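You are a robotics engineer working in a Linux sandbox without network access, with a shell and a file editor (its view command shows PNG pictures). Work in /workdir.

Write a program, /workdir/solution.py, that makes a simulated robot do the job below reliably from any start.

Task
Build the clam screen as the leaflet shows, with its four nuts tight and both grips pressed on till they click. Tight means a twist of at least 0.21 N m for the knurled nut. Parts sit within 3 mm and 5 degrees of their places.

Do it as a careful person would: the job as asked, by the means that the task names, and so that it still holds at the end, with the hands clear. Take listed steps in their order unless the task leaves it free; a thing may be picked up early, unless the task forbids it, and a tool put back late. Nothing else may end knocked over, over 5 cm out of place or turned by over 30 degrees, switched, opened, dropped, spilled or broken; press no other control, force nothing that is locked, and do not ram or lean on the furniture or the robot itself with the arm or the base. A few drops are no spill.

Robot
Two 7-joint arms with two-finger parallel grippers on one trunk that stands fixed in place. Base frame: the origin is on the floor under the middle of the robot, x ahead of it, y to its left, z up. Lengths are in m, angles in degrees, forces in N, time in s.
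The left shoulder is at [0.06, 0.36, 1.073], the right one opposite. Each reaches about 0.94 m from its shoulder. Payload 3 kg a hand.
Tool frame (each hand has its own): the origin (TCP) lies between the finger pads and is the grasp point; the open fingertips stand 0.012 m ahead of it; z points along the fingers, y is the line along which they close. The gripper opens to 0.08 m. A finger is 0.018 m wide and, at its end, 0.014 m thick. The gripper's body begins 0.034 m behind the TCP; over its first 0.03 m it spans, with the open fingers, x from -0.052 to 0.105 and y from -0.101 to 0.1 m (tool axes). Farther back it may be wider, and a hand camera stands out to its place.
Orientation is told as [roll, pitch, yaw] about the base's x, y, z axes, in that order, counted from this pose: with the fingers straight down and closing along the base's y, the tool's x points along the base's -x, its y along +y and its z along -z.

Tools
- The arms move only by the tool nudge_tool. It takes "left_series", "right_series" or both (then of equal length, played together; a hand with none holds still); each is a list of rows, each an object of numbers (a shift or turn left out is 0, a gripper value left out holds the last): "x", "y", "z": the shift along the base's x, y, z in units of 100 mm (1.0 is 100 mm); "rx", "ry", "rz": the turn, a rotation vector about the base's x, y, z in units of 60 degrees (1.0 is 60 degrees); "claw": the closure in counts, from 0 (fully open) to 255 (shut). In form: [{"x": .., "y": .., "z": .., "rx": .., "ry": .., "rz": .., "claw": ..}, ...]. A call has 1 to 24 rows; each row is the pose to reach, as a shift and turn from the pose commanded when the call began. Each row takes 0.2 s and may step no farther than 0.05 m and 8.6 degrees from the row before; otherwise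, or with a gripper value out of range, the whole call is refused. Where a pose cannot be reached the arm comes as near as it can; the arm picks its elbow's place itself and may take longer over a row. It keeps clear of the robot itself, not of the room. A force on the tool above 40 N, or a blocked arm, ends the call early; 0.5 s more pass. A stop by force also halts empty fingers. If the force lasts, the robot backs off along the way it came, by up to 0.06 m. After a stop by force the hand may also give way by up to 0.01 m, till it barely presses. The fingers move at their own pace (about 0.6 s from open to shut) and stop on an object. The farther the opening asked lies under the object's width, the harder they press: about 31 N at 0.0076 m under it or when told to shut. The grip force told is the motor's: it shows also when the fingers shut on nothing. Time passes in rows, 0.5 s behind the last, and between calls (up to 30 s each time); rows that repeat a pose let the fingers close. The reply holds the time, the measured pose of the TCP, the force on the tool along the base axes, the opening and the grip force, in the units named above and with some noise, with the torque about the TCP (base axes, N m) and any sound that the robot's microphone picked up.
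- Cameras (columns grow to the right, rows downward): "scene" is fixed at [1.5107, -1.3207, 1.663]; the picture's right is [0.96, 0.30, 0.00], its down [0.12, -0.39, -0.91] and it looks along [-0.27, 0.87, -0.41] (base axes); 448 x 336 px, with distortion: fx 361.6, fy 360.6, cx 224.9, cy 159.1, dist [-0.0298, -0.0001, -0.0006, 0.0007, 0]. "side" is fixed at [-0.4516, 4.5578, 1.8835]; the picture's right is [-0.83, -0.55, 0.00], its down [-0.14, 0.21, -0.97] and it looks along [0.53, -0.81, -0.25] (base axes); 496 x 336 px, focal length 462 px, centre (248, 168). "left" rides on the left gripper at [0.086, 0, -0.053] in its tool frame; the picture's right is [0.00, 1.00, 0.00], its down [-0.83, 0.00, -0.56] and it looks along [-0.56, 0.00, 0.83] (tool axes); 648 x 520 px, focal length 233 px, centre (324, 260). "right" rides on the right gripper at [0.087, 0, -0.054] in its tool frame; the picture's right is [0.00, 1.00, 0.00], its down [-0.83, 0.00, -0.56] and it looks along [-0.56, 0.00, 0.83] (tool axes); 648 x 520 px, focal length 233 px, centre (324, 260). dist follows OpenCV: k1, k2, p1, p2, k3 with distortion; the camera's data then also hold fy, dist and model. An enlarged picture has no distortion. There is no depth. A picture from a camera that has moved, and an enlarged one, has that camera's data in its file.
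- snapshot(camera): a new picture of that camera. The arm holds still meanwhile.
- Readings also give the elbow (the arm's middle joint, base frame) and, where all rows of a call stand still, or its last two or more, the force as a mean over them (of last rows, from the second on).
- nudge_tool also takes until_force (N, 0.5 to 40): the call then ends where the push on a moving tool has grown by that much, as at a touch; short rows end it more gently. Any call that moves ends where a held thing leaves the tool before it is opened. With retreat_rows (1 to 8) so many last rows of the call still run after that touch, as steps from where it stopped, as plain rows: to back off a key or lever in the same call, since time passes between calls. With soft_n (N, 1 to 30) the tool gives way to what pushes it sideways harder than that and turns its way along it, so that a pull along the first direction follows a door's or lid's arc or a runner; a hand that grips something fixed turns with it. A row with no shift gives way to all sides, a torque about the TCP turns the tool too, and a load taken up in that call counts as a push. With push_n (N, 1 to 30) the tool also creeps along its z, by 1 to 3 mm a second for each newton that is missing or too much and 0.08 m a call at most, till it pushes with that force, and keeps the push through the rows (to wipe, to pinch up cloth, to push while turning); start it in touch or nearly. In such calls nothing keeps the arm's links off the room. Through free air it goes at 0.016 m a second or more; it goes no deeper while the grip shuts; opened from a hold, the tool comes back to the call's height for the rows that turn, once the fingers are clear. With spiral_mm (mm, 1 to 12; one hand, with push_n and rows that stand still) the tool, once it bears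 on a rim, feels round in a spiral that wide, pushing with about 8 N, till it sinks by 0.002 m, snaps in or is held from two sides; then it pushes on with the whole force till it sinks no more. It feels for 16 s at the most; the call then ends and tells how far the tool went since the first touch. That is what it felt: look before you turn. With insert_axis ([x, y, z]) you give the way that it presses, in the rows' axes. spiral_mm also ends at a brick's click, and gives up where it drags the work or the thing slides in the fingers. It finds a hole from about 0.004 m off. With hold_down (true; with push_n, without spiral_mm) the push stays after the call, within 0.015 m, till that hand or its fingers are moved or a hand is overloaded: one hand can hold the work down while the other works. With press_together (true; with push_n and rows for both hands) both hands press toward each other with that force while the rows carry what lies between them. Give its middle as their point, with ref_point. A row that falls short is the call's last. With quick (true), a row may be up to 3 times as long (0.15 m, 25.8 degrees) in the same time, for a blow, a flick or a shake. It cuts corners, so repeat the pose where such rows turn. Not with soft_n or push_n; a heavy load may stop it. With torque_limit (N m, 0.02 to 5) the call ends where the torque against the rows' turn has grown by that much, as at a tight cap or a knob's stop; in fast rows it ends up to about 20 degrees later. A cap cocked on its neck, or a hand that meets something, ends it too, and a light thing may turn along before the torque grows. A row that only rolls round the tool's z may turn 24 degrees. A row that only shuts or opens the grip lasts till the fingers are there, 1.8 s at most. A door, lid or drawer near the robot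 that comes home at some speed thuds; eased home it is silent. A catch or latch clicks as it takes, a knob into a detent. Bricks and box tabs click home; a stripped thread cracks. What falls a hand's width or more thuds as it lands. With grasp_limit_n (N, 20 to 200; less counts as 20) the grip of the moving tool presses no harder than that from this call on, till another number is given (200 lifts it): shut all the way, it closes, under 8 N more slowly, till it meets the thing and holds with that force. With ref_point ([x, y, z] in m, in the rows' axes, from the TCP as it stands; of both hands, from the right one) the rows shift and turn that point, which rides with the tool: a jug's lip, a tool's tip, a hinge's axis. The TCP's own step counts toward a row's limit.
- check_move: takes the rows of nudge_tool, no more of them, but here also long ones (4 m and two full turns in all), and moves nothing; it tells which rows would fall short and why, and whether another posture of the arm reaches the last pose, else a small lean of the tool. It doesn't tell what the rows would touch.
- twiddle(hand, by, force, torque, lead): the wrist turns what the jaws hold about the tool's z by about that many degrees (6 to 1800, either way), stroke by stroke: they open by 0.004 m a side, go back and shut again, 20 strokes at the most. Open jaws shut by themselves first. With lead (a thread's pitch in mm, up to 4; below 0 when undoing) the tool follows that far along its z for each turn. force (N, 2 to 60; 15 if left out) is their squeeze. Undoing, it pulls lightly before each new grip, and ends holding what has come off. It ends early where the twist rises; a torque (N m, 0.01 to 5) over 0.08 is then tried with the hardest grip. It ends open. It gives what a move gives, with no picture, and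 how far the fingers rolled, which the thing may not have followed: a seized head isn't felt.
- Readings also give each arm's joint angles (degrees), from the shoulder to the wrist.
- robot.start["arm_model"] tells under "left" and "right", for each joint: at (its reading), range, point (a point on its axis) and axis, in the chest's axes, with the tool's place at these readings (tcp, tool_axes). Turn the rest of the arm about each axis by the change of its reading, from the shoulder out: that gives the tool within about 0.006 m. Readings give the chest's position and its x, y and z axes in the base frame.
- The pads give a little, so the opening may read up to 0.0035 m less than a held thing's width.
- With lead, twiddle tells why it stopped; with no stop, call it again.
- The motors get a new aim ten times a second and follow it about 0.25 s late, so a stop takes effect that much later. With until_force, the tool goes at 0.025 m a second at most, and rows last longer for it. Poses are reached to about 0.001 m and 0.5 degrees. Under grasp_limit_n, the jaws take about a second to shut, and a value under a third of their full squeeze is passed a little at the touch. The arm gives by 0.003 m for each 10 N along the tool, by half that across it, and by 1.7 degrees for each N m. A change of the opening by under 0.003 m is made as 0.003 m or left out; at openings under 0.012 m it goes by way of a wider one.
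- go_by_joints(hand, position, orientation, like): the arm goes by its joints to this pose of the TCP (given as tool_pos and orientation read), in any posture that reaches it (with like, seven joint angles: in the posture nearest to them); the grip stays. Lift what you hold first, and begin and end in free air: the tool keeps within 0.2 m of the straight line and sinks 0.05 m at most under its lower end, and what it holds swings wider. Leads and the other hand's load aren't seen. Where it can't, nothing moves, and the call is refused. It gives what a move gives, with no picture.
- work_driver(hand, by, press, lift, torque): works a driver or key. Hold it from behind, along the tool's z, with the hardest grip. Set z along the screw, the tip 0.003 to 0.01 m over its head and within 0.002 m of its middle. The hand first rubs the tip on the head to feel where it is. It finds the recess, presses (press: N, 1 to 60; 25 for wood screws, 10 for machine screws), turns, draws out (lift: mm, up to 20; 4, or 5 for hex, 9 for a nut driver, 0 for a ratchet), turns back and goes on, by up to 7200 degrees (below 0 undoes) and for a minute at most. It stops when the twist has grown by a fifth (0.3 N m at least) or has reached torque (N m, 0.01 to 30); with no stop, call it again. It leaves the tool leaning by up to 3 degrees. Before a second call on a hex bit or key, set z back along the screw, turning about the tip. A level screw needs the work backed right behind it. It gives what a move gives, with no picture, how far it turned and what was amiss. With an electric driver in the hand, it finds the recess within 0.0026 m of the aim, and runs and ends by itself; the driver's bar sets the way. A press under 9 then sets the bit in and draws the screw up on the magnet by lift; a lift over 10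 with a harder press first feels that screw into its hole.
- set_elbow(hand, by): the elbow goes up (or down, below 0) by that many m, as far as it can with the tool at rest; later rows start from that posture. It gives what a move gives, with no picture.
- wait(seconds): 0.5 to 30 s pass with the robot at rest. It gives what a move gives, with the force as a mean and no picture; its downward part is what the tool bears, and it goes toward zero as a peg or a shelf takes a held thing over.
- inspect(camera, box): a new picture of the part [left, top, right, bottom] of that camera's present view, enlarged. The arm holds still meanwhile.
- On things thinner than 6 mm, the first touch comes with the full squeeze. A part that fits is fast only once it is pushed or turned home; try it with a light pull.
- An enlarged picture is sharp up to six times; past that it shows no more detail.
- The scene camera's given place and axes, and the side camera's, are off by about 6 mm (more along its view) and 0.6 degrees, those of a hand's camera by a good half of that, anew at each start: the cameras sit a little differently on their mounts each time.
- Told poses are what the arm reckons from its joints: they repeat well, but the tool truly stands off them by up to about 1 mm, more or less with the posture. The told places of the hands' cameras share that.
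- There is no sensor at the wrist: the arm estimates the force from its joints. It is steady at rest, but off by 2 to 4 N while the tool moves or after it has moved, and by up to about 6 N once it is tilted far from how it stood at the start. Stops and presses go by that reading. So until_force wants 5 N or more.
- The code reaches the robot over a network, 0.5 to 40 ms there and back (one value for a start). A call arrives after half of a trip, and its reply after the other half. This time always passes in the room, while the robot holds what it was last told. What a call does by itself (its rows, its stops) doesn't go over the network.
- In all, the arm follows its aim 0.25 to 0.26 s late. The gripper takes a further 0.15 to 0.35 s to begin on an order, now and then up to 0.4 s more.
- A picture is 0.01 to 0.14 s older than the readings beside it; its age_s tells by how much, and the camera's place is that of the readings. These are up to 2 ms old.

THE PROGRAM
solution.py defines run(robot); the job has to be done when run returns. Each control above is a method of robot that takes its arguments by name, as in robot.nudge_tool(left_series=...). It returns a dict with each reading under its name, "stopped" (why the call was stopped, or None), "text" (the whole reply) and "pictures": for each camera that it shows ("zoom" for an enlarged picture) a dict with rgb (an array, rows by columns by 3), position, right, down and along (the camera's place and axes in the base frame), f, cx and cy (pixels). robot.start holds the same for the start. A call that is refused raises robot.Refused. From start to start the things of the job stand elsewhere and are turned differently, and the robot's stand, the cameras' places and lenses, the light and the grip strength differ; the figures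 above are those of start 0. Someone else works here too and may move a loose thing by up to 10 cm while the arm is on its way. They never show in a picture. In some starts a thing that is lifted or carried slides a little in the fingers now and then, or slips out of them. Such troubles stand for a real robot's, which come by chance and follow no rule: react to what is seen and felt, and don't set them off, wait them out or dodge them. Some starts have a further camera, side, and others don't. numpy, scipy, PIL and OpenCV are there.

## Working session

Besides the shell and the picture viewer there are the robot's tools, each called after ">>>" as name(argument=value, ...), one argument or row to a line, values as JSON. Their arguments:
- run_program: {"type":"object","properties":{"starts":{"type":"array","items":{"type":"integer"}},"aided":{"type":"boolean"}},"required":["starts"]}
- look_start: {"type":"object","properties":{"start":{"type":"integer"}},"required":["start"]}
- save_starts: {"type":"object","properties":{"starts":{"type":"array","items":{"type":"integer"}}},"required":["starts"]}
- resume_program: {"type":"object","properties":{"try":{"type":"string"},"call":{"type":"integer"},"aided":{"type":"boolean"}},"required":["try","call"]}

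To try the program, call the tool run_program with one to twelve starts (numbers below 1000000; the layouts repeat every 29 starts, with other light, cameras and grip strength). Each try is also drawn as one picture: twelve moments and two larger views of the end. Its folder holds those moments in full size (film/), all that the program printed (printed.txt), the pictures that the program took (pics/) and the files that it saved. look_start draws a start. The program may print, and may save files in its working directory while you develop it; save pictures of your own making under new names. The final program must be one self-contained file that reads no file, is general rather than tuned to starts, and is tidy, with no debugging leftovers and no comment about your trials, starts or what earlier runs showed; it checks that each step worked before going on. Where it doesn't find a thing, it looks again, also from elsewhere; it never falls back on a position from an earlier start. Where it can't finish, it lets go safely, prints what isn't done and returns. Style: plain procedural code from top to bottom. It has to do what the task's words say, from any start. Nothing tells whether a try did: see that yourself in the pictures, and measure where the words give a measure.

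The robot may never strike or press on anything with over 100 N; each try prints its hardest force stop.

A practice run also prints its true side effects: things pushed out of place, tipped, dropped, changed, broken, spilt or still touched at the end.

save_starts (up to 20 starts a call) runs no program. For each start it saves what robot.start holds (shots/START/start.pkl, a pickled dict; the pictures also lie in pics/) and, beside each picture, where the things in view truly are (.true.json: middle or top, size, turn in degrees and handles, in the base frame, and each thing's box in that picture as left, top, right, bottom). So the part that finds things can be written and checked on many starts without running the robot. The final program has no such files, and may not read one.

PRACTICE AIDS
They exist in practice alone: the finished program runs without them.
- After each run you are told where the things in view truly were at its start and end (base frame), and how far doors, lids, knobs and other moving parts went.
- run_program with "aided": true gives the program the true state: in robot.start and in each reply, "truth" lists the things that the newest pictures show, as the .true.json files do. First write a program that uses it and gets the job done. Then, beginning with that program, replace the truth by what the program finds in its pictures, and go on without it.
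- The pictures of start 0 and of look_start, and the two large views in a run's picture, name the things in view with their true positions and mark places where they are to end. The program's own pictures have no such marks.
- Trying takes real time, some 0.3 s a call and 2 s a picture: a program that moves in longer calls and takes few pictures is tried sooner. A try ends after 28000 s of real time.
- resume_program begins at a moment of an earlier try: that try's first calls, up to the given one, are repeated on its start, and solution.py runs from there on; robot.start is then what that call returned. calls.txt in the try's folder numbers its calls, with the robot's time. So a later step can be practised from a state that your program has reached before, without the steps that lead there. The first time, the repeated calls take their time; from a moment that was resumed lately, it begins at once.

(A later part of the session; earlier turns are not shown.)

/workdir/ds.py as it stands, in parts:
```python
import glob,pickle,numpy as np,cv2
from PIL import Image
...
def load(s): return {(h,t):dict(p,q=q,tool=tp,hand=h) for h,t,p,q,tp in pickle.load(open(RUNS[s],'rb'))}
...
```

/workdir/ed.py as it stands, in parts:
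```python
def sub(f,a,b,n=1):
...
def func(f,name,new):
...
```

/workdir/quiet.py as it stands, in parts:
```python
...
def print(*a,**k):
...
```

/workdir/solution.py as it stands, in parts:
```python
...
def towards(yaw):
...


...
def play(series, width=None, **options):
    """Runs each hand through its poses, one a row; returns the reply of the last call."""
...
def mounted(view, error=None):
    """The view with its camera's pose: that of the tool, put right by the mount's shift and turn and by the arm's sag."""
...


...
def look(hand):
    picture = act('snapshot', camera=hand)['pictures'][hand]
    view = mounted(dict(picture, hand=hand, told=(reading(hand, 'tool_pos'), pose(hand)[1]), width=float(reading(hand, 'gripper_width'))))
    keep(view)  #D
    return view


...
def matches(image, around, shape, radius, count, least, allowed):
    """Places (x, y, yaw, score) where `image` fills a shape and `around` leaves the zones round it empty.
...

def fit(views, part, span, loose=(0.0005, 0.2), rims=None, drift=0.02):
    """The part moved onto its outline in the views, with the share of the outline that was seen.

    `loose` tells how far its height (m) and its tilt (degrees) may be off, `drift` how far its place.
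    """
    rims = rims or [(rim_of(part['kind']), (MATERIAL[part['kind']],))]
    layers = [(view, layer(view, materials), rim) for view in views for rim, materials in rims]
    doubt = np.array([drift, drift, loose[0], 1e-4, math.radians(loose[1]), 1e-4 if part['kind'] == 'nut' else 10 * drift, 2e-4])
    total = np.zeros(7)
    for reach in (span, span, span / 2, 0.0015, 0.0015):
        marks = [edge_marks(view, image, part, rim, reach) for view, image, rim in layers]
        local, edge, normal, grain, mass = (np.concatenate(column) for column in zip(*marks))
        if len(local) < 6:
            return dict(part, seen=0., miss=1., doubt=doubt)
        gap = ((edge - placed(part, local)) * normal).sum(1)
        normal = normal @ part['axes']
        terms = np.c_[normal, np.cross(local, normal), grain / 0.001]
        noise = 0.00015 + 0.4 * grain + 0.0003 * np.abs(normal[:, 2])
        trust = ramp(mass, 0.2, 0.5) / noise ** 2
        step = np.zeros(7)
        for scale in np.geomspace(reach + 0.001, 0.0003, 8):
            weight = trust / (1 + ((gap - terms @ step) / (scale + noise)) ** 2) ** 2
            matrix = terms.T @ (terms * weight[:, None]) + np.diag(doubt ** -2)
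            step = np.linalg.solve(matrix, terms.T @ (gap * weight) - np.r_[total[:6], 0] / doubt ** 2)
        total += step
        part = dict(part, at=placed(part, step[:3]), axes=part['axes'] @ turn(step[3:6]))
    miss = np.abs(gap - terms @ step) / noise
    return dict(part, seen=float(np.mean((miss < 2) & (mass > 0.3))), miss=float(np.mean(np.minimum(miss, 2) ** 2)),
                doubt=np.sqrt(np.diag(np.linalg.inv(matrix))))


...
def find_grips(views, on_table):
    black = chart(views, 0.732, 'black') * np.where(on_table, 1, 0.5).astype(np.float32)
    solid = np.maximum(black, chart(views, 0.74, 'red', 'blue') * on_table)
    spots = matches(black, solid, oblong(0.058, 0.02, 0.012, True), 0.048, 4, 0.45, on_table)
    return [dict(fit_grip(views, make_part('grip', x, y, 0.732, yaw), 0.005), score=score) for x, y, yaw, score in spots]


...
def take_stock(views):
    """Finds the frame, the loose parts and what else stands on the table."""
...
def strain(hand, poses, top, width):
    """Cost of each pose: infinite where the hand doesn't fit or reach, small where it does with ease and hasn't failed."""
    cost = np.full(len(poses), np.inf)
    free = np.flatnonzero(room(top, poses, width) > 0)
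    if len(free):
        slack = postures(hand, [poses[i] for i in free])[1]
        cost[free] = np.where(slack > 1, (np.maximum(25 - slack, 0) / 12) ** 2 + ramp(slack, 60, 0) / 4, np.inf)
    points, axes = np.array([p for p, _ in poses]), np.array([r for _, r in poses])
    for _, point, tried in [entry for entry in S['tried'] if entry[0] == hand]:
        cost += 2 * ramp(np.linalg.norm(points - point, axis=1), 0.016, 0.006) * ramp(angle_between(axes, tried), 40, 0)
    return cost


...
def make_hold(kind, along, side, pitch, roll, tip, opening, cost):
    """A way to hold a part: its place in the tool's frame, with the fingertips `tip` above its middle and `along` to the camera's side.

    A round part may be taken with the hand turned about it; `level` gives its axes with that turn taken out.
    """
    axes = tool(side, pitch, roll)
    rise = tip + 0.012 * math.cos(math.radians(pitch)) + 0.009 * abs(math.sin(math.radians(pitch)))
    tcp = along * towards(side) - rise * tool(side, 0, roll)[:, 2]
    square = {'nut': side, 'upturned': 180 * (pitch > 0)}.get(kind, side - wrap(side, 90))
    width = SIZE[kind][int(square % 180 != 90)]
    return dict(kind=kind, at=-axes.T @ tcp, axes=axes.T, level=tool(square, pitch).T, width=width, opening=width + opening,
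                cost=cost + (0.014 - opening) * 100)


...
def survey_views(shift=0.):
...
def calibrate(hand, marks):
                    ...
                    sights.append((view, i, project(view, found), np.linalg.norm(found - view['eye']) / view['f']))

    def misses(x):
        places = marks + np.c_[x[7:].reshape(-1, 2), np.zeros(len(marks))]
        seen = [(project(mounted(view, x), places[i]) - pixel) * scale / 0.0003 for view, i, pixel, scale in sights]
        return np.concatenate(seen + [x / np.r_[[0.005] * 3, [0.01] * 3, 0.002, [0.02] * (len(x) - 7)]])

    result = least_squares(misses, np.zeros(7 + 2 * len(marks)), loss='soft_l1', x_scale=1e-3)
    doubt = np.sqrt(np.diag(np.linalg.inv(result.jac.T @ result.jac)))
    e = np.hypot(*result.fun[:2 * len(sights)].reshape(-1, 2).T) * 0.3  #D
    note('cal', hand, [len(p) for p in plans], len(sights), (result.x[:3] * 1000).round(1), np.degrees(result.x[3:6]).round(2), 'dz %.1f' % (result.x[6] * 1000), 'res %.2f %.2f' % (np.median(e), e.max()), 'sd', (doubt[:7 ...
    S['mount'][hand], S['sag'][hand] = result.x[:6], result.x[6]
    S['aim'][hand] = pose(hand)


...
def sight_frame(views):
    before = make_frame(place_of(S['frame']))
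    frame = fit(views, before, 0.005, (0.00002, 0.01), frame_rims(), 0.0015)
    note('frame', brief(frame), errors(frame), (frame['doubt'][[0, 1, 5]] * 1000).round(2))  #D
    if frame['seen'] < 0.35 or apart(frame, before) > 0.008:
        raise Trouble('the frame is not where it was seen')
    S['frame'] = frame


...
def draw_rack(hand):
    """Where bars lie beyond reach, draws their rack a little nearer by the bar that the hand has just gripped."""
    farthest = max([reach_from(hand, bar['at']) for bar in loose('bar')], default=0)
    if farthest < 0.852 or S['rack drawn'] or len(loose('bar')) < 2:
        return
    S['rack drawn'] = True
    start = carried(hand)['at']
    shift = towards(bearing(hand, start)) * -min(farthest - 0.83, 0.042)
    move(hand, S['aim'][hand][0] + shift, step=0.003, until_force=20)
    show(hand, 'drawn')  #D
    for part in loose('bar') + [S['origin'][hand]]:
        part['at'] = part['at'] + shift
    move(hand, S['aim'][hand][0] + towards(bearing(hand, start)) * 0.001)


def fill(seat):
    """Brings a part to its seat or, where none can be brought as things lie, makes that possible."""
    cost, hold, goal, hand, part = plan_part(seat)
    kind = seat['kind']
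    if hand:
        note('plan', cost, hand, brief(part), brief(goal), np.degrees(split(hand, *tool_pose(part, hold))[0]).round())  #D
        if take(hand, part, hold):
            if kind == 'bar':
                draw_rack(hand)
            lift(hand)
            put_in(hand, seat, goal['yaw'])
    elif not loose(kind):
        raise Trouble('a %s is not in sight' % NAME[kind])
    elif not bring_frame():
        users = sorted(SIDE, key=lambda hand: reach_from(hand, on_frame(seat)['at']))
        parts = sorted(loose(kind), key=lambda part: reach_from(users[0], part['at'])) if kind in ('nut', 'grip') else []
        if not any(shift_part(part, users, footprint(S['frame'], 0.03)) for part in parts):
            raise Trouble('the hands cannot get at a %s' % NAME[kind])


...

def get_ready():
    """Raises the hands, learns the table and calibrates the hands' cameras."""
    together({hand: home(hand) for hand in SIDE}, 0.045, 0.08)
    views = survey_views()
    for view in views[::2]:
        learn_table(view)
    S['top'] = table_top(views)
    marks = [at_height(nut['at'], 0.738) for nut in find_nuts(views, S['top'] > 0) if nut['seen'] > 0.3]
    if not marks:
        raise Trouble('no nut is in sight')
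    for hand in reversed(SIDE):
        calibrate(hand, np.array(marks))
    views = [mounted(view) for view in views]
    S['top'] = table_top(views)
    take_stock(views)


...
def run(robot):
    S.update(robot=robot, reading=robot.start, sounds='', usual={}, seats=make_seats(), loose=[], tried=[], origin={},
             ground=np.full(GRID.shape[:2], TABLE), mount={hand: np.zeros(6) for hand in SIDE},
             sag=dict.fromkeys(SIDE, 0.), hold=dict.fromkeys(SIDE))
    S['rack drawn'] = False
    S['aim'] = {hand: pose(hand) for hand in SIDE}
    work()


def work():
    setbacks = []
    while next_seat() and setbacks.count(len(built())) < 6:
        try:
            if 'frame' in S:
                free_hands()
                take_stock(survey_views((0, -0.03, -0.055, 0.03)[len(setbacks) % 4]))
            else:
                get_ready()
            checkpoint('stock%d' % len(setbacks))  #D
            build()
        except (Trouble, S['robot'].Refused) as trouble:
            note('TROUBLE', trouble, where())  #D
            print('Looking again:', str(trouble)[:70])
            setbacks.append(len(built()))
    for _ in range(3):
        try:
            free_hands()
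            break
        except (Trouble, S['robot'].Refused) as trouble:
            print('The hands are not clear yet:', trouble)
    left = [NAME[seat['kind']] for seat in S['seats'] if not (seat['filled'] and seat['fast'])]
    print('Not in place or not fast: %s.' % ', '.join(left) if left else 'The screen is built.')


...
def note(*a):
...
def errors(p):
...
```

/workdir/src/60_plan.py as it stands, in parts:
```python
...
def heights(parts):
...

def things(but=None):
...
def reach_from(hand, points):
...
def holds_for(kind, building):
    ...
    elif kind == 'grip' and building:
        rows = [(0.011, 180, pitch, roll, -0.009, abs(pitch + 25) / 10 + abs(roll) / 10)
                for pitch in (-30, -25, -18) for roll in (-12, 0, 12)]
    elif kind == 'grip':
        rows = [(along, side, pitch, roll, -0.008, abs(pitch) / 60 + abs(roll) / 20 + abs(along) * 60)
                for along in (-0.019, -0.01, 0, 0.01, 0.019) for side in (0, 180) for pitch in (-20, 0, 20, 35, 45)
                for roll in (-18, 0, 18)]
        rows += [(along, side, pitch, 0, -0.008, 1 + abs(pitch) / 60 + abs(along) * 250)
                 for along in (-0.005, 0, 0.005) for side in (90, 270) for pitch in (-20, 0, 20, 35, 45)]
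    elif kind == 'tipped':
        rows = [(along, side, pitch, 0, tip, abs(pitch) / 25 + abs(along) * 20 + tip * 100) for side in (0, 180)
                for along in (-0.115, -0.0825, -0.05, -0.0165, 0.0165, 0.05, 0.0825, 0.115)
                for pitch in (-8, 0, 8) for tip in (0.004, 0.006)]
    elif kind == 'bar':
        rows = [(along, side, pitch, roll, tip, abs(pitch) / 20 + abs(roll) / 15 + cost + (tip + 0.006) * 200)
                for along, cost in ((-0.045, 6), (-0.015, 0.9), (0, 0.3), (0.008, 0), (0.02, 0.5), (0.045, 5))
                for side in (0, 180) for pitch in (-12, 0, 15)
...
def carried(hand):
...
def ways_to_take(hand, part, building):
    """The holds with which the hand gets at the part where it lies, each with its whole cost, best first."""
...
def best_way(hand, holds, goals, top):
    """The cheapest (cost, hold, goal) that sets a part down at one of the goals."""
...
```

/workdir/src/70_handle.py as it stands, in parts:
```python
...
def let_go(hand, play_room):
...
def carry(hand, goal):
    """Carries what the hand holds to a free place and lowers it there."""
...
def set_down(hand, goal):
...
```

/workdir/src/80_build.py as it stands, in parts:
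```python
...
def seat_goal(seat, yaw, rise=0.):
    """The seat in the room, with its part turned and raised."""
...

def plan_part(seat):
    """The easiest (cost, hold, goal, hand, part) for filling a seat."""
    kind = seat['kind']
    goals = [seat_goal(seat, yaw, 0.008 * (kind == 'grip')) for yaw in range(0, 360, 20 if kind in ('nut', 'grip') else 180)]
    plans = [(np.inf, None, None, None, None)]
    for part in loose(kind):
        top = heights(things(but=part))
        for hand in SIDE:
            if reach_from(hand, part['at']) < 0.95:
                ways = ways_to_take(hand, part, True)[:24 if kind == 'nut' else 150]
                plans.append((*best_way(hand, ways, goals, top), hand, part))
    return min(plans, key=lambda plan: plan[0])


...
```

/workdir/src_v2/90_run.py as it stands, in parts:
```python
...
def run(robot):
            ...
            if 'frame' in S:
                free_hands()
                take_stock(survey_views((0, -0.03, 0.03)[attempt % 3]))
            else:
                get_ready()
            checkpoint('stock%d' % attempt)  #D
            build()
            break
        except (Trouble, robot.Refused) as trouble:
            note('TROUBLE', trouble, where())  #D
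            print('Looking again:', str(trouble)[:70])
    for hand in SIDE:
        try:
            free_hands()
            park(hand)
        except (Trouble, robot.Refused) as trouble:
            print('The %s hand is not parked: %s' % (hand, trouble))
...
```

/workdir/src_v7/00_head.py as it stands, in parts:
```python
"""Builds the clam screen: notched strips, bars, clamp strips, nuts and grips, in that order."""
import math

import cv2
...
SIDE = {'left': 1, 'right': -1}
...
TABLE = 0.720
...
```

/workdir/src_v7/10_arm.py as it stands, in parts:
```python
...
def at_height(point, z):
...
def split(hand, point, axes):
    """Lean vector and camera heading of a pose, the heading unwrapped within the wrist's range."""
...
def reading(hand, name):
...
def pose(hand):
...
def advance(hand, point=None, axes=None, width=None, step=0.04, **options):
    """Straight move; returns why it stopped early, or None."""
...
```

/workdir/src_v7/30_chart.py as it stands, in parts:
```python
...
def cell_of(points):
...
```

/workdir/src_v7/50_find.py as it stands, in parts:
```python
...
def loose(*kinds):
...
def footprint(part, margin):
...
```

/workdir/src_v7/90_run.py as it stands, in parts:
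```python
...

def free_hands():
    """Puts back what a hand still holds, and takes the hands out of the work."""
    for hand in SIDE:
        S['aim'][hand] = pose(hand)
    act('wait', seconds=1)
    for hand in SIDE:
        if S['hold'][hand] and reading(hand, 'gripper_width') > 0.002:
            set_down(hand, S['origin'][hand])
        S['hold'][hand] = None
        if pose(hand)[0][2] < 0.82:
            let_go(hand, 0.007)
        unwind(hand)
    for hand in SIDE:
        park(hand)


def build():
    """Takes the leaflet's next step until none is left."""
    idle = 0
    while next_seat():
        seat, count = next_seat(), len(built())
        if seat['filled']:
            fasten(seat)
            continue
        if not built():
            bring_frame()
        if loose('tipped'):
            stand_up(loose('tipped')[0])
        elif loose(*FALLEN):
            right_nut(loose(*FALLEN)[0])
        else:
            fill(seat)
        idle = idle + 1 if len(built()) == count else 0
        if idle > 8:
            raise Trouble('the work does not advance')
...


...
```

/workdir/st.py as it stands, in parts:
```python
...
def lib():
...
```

```bash
cd /workdir; python3 - <<'E'
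from ed import *
func('80','plan_part','''
def urgency(part):
    """1 for a loose part that lies on the frame, -1 for one that lies under another part, else 0."""
    ground = footprint(part, -0.002)
    if any((ground & footprint(other, -0.002)).any() for other in S['loose'] if other['at'][2] > part['at'][2]):
        return -1
    return int((ground & footprint(S['frame'], 0)).any())


def plan_part(seat):
    """The most urgent and easiest (cost, hold, goal, hand, part) for filling a seat."""
    kind = seat['kind']
    goals = [seat_goal(seat, yaw, 0.008 * (kind == 'grip')) for yaw in range(0, 360, 20 if kind in ('nut', 'grip') else 180)]
    plans = [(np.inf, None, None, None, None)]
    for part in loose(kind):
        top = heights(things(but=part))
        for hand in SIDE:
            if reach_from(hand, part['at']) < 0.95:
                cost, hold, goal = best_way(hand, ways_to_take(hand, part, True)[:24 if kind == 'nut' else 200], goals, top)
                plans.append((cost - 20 * urgency(part), hold, goal, hand, part))
    return min(plans, key=lambda plan: plan[0])
''')
sub('90',"""        if loose('tipped'):
""","""        if loose('tipped') and 1 not in map(urgency, loose('blue')):
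""")
sub('90',"""            set_down(hand, S['origin'][hand])
""","""            put_back(hand)
""")
sub('90',"""def free_hands():""",'''def put_back(hand):
    """Sets what the hand holds down where it came from or, if it cannot get there, gently on what lies below."""
    try:
        carry(hand, S['origin'][hand])
    except Trouble:
        if reading(hand, 'gripper_width') > 0.002:
            if not S['top'][cell_of(carried(hand)['at'])]:
                raise
            with contextlib.suppress(Trouble):
                advance(hand, at_height(pose(hand)[0], TABLE), step=0.004, until_force=7)
    let_go(hand, 0.012)


def free_hands():''')
sub('00',"import math\n","import contextlib\nimport math\n")
E
cat > t40.py <<'E'
from st import *
import sys,re,time
def quiet(run,name):
    g=lib();g['S'].update(pickle.load(open(f'/workdir/runs/{run}/{name}.pkl','rb')));g['S']['robot']=R
    np.set_printoptions(precision=3,suppress=True,linewidth=200)
    g['note']=lambda *a:0; return g,g['S']
for run in sys.argv[1:]:
    m=list(re.finditer(r'CHECKPOINT (stock\d+)',open('runs/%s/log.txt'%run).read()))
    for mm in m[-3:-1]:
        g,S=quiet(run,mm[1]); t=time.time()
        c,h,goal,hand,part=g['plan_part'](g['next_seat']())
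        print(run,mm[1],'%.1f'%c,hand,h and (h['kind'],h['tcp'],h['opening']),[(p['kind'],g['urgency'](p)) for p in S['loose'] if g['urgency'](p)],'%.1fs'%(time.time()-t))
E
python3 t40.py 032_start1 032_start11 032_start13 032_start18 032_start20 032_start21 032_start23
```

```text
032_start1 stock3 inf None None [('blue', 1)] 0.6s
032_start1 stock4 inf None None [('blue', 1)] 0.6s
032_start11 stock3 14.6 left ('blue', array([0.144, 0.   , 0.007]), 0.036) [('grip', -1)] 1.2s
032_start11 stock4 15.5 left ('blue', array([0.144, 0.   , 0.009]), 0.036) [('grip', -1)] 1.0s
032_start13 stock6 -11.8 right ('bar', array([0.045, 0.   , 0.01 ]), 0.026000000000000002) [('bar', 1)] 1.1s
032_start13 stock7 -12.2 right ('bar', array([0.045, 0.   , 0.008]), 0.026000000000000002) [('bar', 1)] 1.0s
032_start18 stock9 inf None None [] 0.1s
032_start18 stock10 inf None None [] 0.1s
032_start20 stock3 inf None None [('blue', 1)] 0.7s
032_start20 stock4 inf None None [('blue', 1)] 0.6s
032_start21 stock8 14.2 left ('red', array([0.135, 0.   , 0.011]), 0.036) [] 0.4s
032_start21 stock9 14.2 left ('red', array([0.135, 0.   , 0.011]), 0.036) [] 0.5s
032_start23 stock4 13.4 left ('blue', array([-0.135,  0.   ,  0.009]), 0.036) [] 0.9s
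032_start23 stock5 13.4 left ('blue', array([-0.135,  0.   ,  0.009]), 0.036) [] 0.8s
```

```bash
cd /workdir; cat > t41.py <<'E'
exec(open('t40.py').read().split('for run in')[0])
for name in ('stock6','stock7','stock8','stock9','stock10'):
    g,S=quiet('032_start18',name)
    for p in g['loose']('grip'):
        print(name,p['at'],'%.0f'%g['heading'](p['axes'][:,0]),(p['at']-S['frame']['at'])@S['frame']['axes'],[[(w['tcp'],w['opening'],round(w['cost'],1)) for w in g['ways_to_take'](h,p,False)[:2]] for h in ('left','right')])
E
python3 t41.py
```

```text
stock6 [0.757 0.464 0.732] 8 [ 0.494 -0.117  0.001] [[(array([-0.   ,  0.   ,  0.004]), 0.039, np.float64(2.2)), (array([0.   , 0.   , 0.004]), 0.039, np.float64(2.2))], []]
stock6 [ 0.622 -0.195  0.732] -178 [-0.165  0.017  0.003] [[], [(array([0.   , 0.005, 0.006]), 0.074, np.float64(4.4)), (array([0.   , 0.005, 0.006]), 0.074, np.float64(4.4))]]
stock7 [ 0.621 -0.194  0.732] -176 [-0.165  0.018  0.002] [[], []]
stock8 [ 0.622 -0.195  0.732] -177 [-0.165  0.017  0.002] [[], [(array([0.   , 0.005, 0.006]), 0.074, np.float64(4.4)), (array([0.   , 0.005, 0.006]), 0.074, np.float64(4.4))]]
stock9 [ 0.622 -0.195  0.732] -177 [-0.165  0.017  0.002] [[], [(array([0.   , 0.005, 0.006]), 0.074, np.float64(4.4)), (array([0.   , 0.005, 0.006]), 0.074, np.float64(4.4))]]
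stock10 [ 0.622 -0.195  0.732] -177 [-0.165  0.017  0.002] [[], [(array([0.   , 0.005, 0.006]), 0.074, np.float64(4.4)), (array([0.   , 0.005, 0.006]), 0.074, np.float64(4.4))]]
```

```bash
cd /workdir; python3 - <<'E'
from ed import *
sub('60',"for along in (-0.005, 0, 0.005) for side in (90, 270)","for along in (-0.008, -0.004, 0, 0.004, 0.008) for side in (90, 270)")
sub('80',"S['rack drawn']","S['drawn']",0)
sub('90',"""    S['rack drawn'] = False
""","")
sub('90',"hold=dict.fromkeys(SIDE))","hold=dict.fromkeys(SIDE), drawn=False)")
sub('90',"def get_ready():","def get_ready(shift):")
sub('90',"    views = survey_views()\n","    views = survey_views(shift)\n")
sub('90',"""        try:
            if 'frame' in S:
                free_hands()
                take_stock(survey_views((0, -0.03, -0.055, 0.03)[len(setbacks) % 4]))
            else:
                get_ready()
""","""        shift = (0, -0.03, -0.055, 0.03)[len(setbacks) % 4]
        try:
            if 'frame' in S:
                free_hands()
                take_stock(survey_views(shift))
            else:
                get_ready(shift)
""")
sub('90',"""    work()


def work():
    setbacks = []
""","""    work()  #D
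def work():  #D
    robot = S['robot']  #D
    setbacks = []
""")
sub('90',"S['robot'].Refused) as","robot.Refused) as",0)
sub('90',"print('Looking again:', str(trouble)[:70])","print('Looking again:', str(trouble).split(';')[0])")
E
cat > fin.sh <<'E'
#!/bin/bash
cd /workdir; cat src/*.py | grep -v '#D$' | python3 -c "import sys; print(sys.stdin.read().rstrip())" > solution.py; python3 -m py_compile solution.py
python3 - <<'P'
import ast,re
s=open('/workdir/solution.py').read(); t=ast.parse(s)
names=[n.name for n in t.body if isinstance(n,ast.FunctionDef)]+[x.id for n in t.body if isinstance(n,ast.Assign) for x in n.targets if isinstance(x,ast.Name)]
print('unused',[n for n in names if len(re.findall(r'\b%s\b'%n,s))<2 and n!='run'])
import builtins
glob=set(names)|{'Trouble'}|{a.asname or a.name for n in t.body if isinstance(n,(ast.Import,ast.ImportFrom)) for a in n.names}
for f in [n for n in t.body if isinstance(n,ast.FunctionDef)]:
    st={n.id for n in ast.walk(f) if isinstance(n,ast.Name) and isinstance(n.ctx,ast.Store)}|{n.arg for n in ast.walk(f) if isinstance(n,ast.arg)}|{n.name for n in ast.walk(f) if isinstance(n,(ast.FunctionDef,ast.ExceptHandler)) and n is not f and n.name}
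    ld={n.id for n in ast.walk(f) if isinstance(n,ast.Name) and isinstance(n.ctx,ast.Load)}
    if ld-st-glob-set(dir(builtins)): print('undefined',f.name,ld-st-glob-set(dir(builtins)))
    if st-ld-{'_'}: print('never read',f.name,st-ld-{'_'})
    if st&set(names): print('shadows',f.name,st&set(names))
print(len(s.splitlines()),'lines, longest',max(map(len,s.splitlines())))
P
E
chmod +x fin.sh; ./fin.sh; tail -50 solution.py; awk 'length>132{print FILENAME": "FNR": "length}' solution.py
```

```text
unused []
shadows fit {'loose'}
shadows find_grips {'solid'}
never read calibrate {'doubt'}
never read fill {'cost'}
1748 lines, longest 142
        park(hand)


def build():
    """Takes the leaflet's next step until none is left."""
    idle = 0
    while next_seat():
        seat, count = next_seat(), len(built())
        if seat['filled']:
            fasten(seat)
            continue
        if not built():
            bring_frame()
        if loose('tipped') and 1 not in map(urgency, loose('blue')):
            stand_up(loose('tipped')[0])
        elif loose(*FALLEN):
            right_nut(loose(*FALLEN)[0])
        else:
            fill(seat)
        idle = idle + 1 if len(built()) == count else 0
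        if idle > 8:
            raise Trouble('the work does not advance')


def run(robot):
    S.update(robot=robot, reading=robot.start, sounds='', usual={}, seats=make_seats(), loose=[], tried=[], origin={},
             ground=np.full(GRID.shape[:2], TABLE), mount={hand: np.zeros(6) for hand in SIDE},
             sag=dict.fromkeys(SIDE, 0.), hold=dict.fromkeys(SIDE), drawn=False)
    S['aim'] = {hand: pose(hand) for hand in SIDE}
    setbacks = []
    while next_seat() and setbacks.count(len(built())) < 6:
        shift = (0, -0.03, -0.055, 0.03)[len(setbacks) % 4]
        try:
            if 'frame' in S:
                free_hands()
                take_stock(survey_views(shift))
            else:
                get_ready(shift)
            build()
        except (Trouble, robot.Refused) as trouble:
            print('Looking again:', str(trouble).split(';')[0])
            setbacks.append(len(built()))
    for _ in range(3):
        try:
            free_hands()
            break
        except (Trouble, robot.Refused) as trouble:
            print('The hands are not clear yet:', trouble)
    left = [NAME[seat['kind']] for seat in S['seats'] if not (seat['filled'] and seat['fast'])]
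    print('Not in place or not fast: %s.' % ', '.join(left) if left else 'The screen is built.')
solution.py: 272: 138
solution.py: 843: 142
solution.py: 954: 136
```

```bash
cd /workdir; python3 - <<'E'
from ed import *
sub('40',"span, loose=(0.0005, 0.2)","span, slack=(0.0005, 0.2)")
sub('40',"`loose` tells","`slack` tells")
sub('40',"""    doubt = np.array([drift, drift, loose[0], 1e-4, math.radians(loose[1]), 1e-4 if part['kind'] == 'nut' else 10 * drift, 2e-4])""",
"""    doubt = np.array([drift, drift, slack[0], 1e-4, math.radians(slack[1]), 1e-4 if part['kind'] == 'nut' else 10 * drift, 2e-4])""")
sub('40',"return dict(part, seen=0., miss=1., doubt=doubt)","return dict(part, seen=0., miss=1.)")
sub('40',"""miss=float(np.mean(np.minimum(miss, 2) ** 2)),
                doubt=np.sqrt(np.diag(np.linalg.inv(matrix))))""","""miss=float(np.mean(np.minimum(miss, 2) ** 2)))""")
sub('80',", errors(frame), (frame['doubt'][[0, 1, 5]] * 1000).round(2))  #D",", errors(frame))  #D")
sub('50',"    solid = np.maximum(black,","    taken = np.maximum(black,")
sub('50',"matches(black, solid,","matches(black, taken,")
sub('70',"    doubt = np.sqrt(np.diag(np.linalg.inv(result.jac.T @ result.jac)))\n","    doubt = np.sqrt(np.diag(np.linalg.inv(result.jac.T @ result.jac)))  #D\n")
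sub('80',"    cost, hold, goal, hand, part = plan_part(seat)\n","    _, hold, goal, hand, part = plan_part(seat)\n")
sub('80',"note('plan', cost,","note('plan', _,")
sub('20',"""    view = mounted(dict(picture, hand=hand, told=(reading(hand, 'tool_pos'), pose(hand)[1]), width=float(reading(hand, 'gripper_width'))))
""","""    told = reading(hand, 'tool_pos'), pose(hand)[1]
    view = mounted(dict(picture, hand=hand, told=told, width=float(reading(hand, 'gripper_width'))))
""")
sub('60','''    """A way to hold a part: its place in the tool's frame, with the fingertips `tip` above its middle and `along` to the camera's side.

    A round part''','''    """A way to hold a part, as its place in the tool's frame.

    The fingertips stand `tip` above its middle and `along` towards the camera's side.
    A round part''')
sub('60',"""    """+'''"""Cost of each pose: infinite where the hand doesn't fit or reach, small where it does with ease and hasn't failed."""''',"""    """+'''"""Cost of each pose: infinite where the hand doesn't fit or reach, small where it does with ease and hasn't failed."""''')
E
./fin.sh; awk 'length>130{print FNR": "$0}' solution.py; grep -n "doubt" src/*.py | cut -c1-120
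```

```text
unused []
1748 lines, longest 142
509:     holes = [(*(towards(a)[:2] * 0.0035 + (u, 0)), *-towards(a)[:2], top, top) for u in (-0.135, 0.135) for a in range(0, 360, 30)]
843:     [(*towards(a)[:2] * radius, z) for a in range(0, 360, 10) for radius, z in ((0.048, -0.11), (0.06, -0.15), (0.09, -0.2), (0.08, -0.25))]])
908:             + 0.00005 * np.abs(places[:, 2] - start[2]) + 0.3 * np.maximum(0.025 - clear, 0) + 0.3 * np.maximum(0.012 - inland, 0))
1372:     stopped = play({hand: poses + poses[-1:] * (count - len(poses)) for hand, poses in series.items()}, width, **options)['stopped']
1587:         options += [(cost + reach_from(hand, point), hand, axes) for cost, (_, axes) in zip(strain(hand, poses, top, width), poses)]
src/40_fit.py:111:    doubt = np.array([drift, drift, slack[0], 1e-4, math.radians(slack[1]), 1e-4 if part['kind'] == 'n
src/40_fit.py:126:            matrix = terms.T @ (terms * weight[:, None]) + np.diag(doubt ** -2)
src/40_fit.py:127:            step = np.linalg.solve(matrix, terms.T @ (gap * weight) - np.r_[total[:6], 0] / doubt ** 2
src/70_handle.py:103:    doubt = np.sqrt(np.diag(np.linalg.inv(result.jac.T @ result.jac)))  #D
src/70_handle.py:105:    note('cal', hand, [len(p) for p in plans], len(sights), (result.x[:3] * 1000).round(1), np.degr
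```

```bash
cd /workdir; python3 - <<'E'
from ed import *
sub('40',"-towards(a)[:2], top, top) for u in (-0.135, 0.135) for a in range(0, 360, 30)]","-towards(a)[:2], top, top)\n             for u in (-0.135, 0.135) for a in range(0, 360, 30)]")
sub('60',"for a in range(0, 360, 10) for radius, z in ((0.048","for a in range(0, 360, 10)\n     for radius, z in ((0.048")
sub('60',"""            + 0.00005 * np.abs(places[:, 2] - start[2]) + 0.3 * np.maximum(0.025 - clear, 0) + 0.3""","""            + 0.00005 * np.abs(places[:, 2] - start[2])
            + 0.3 * np.maximum(0.025 - clear, 0) + 0.3""")
sub('70',"""    stopped = play({hand: poses + poses[-1:] * (count - len(poses)) for hand, poses in series.items()}, width, **options)['stopped']
""","""    series = {hand: poses + poses[-1:] * (count - len(poses)) for hand, poses in series.items()}
    stopped = play(series, width, **options)['stopped']
""")
sub('80',"""        options += [(cost + reach_from(hand, point), hand, axes) for cost, (_, axes) in zip(strain(hand, poses, top, width), poses)]
""","""        costs = strain(hand, poses, top, width) + reach_from(hand, point)
        options += [(cost, hand, axes) for cost, (_, axes) in zip(costs, poses)]
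""")
E
./fin.sh; cp solution.py final_v8.py
```

```text
unused []
1753 lines, longest 130
```

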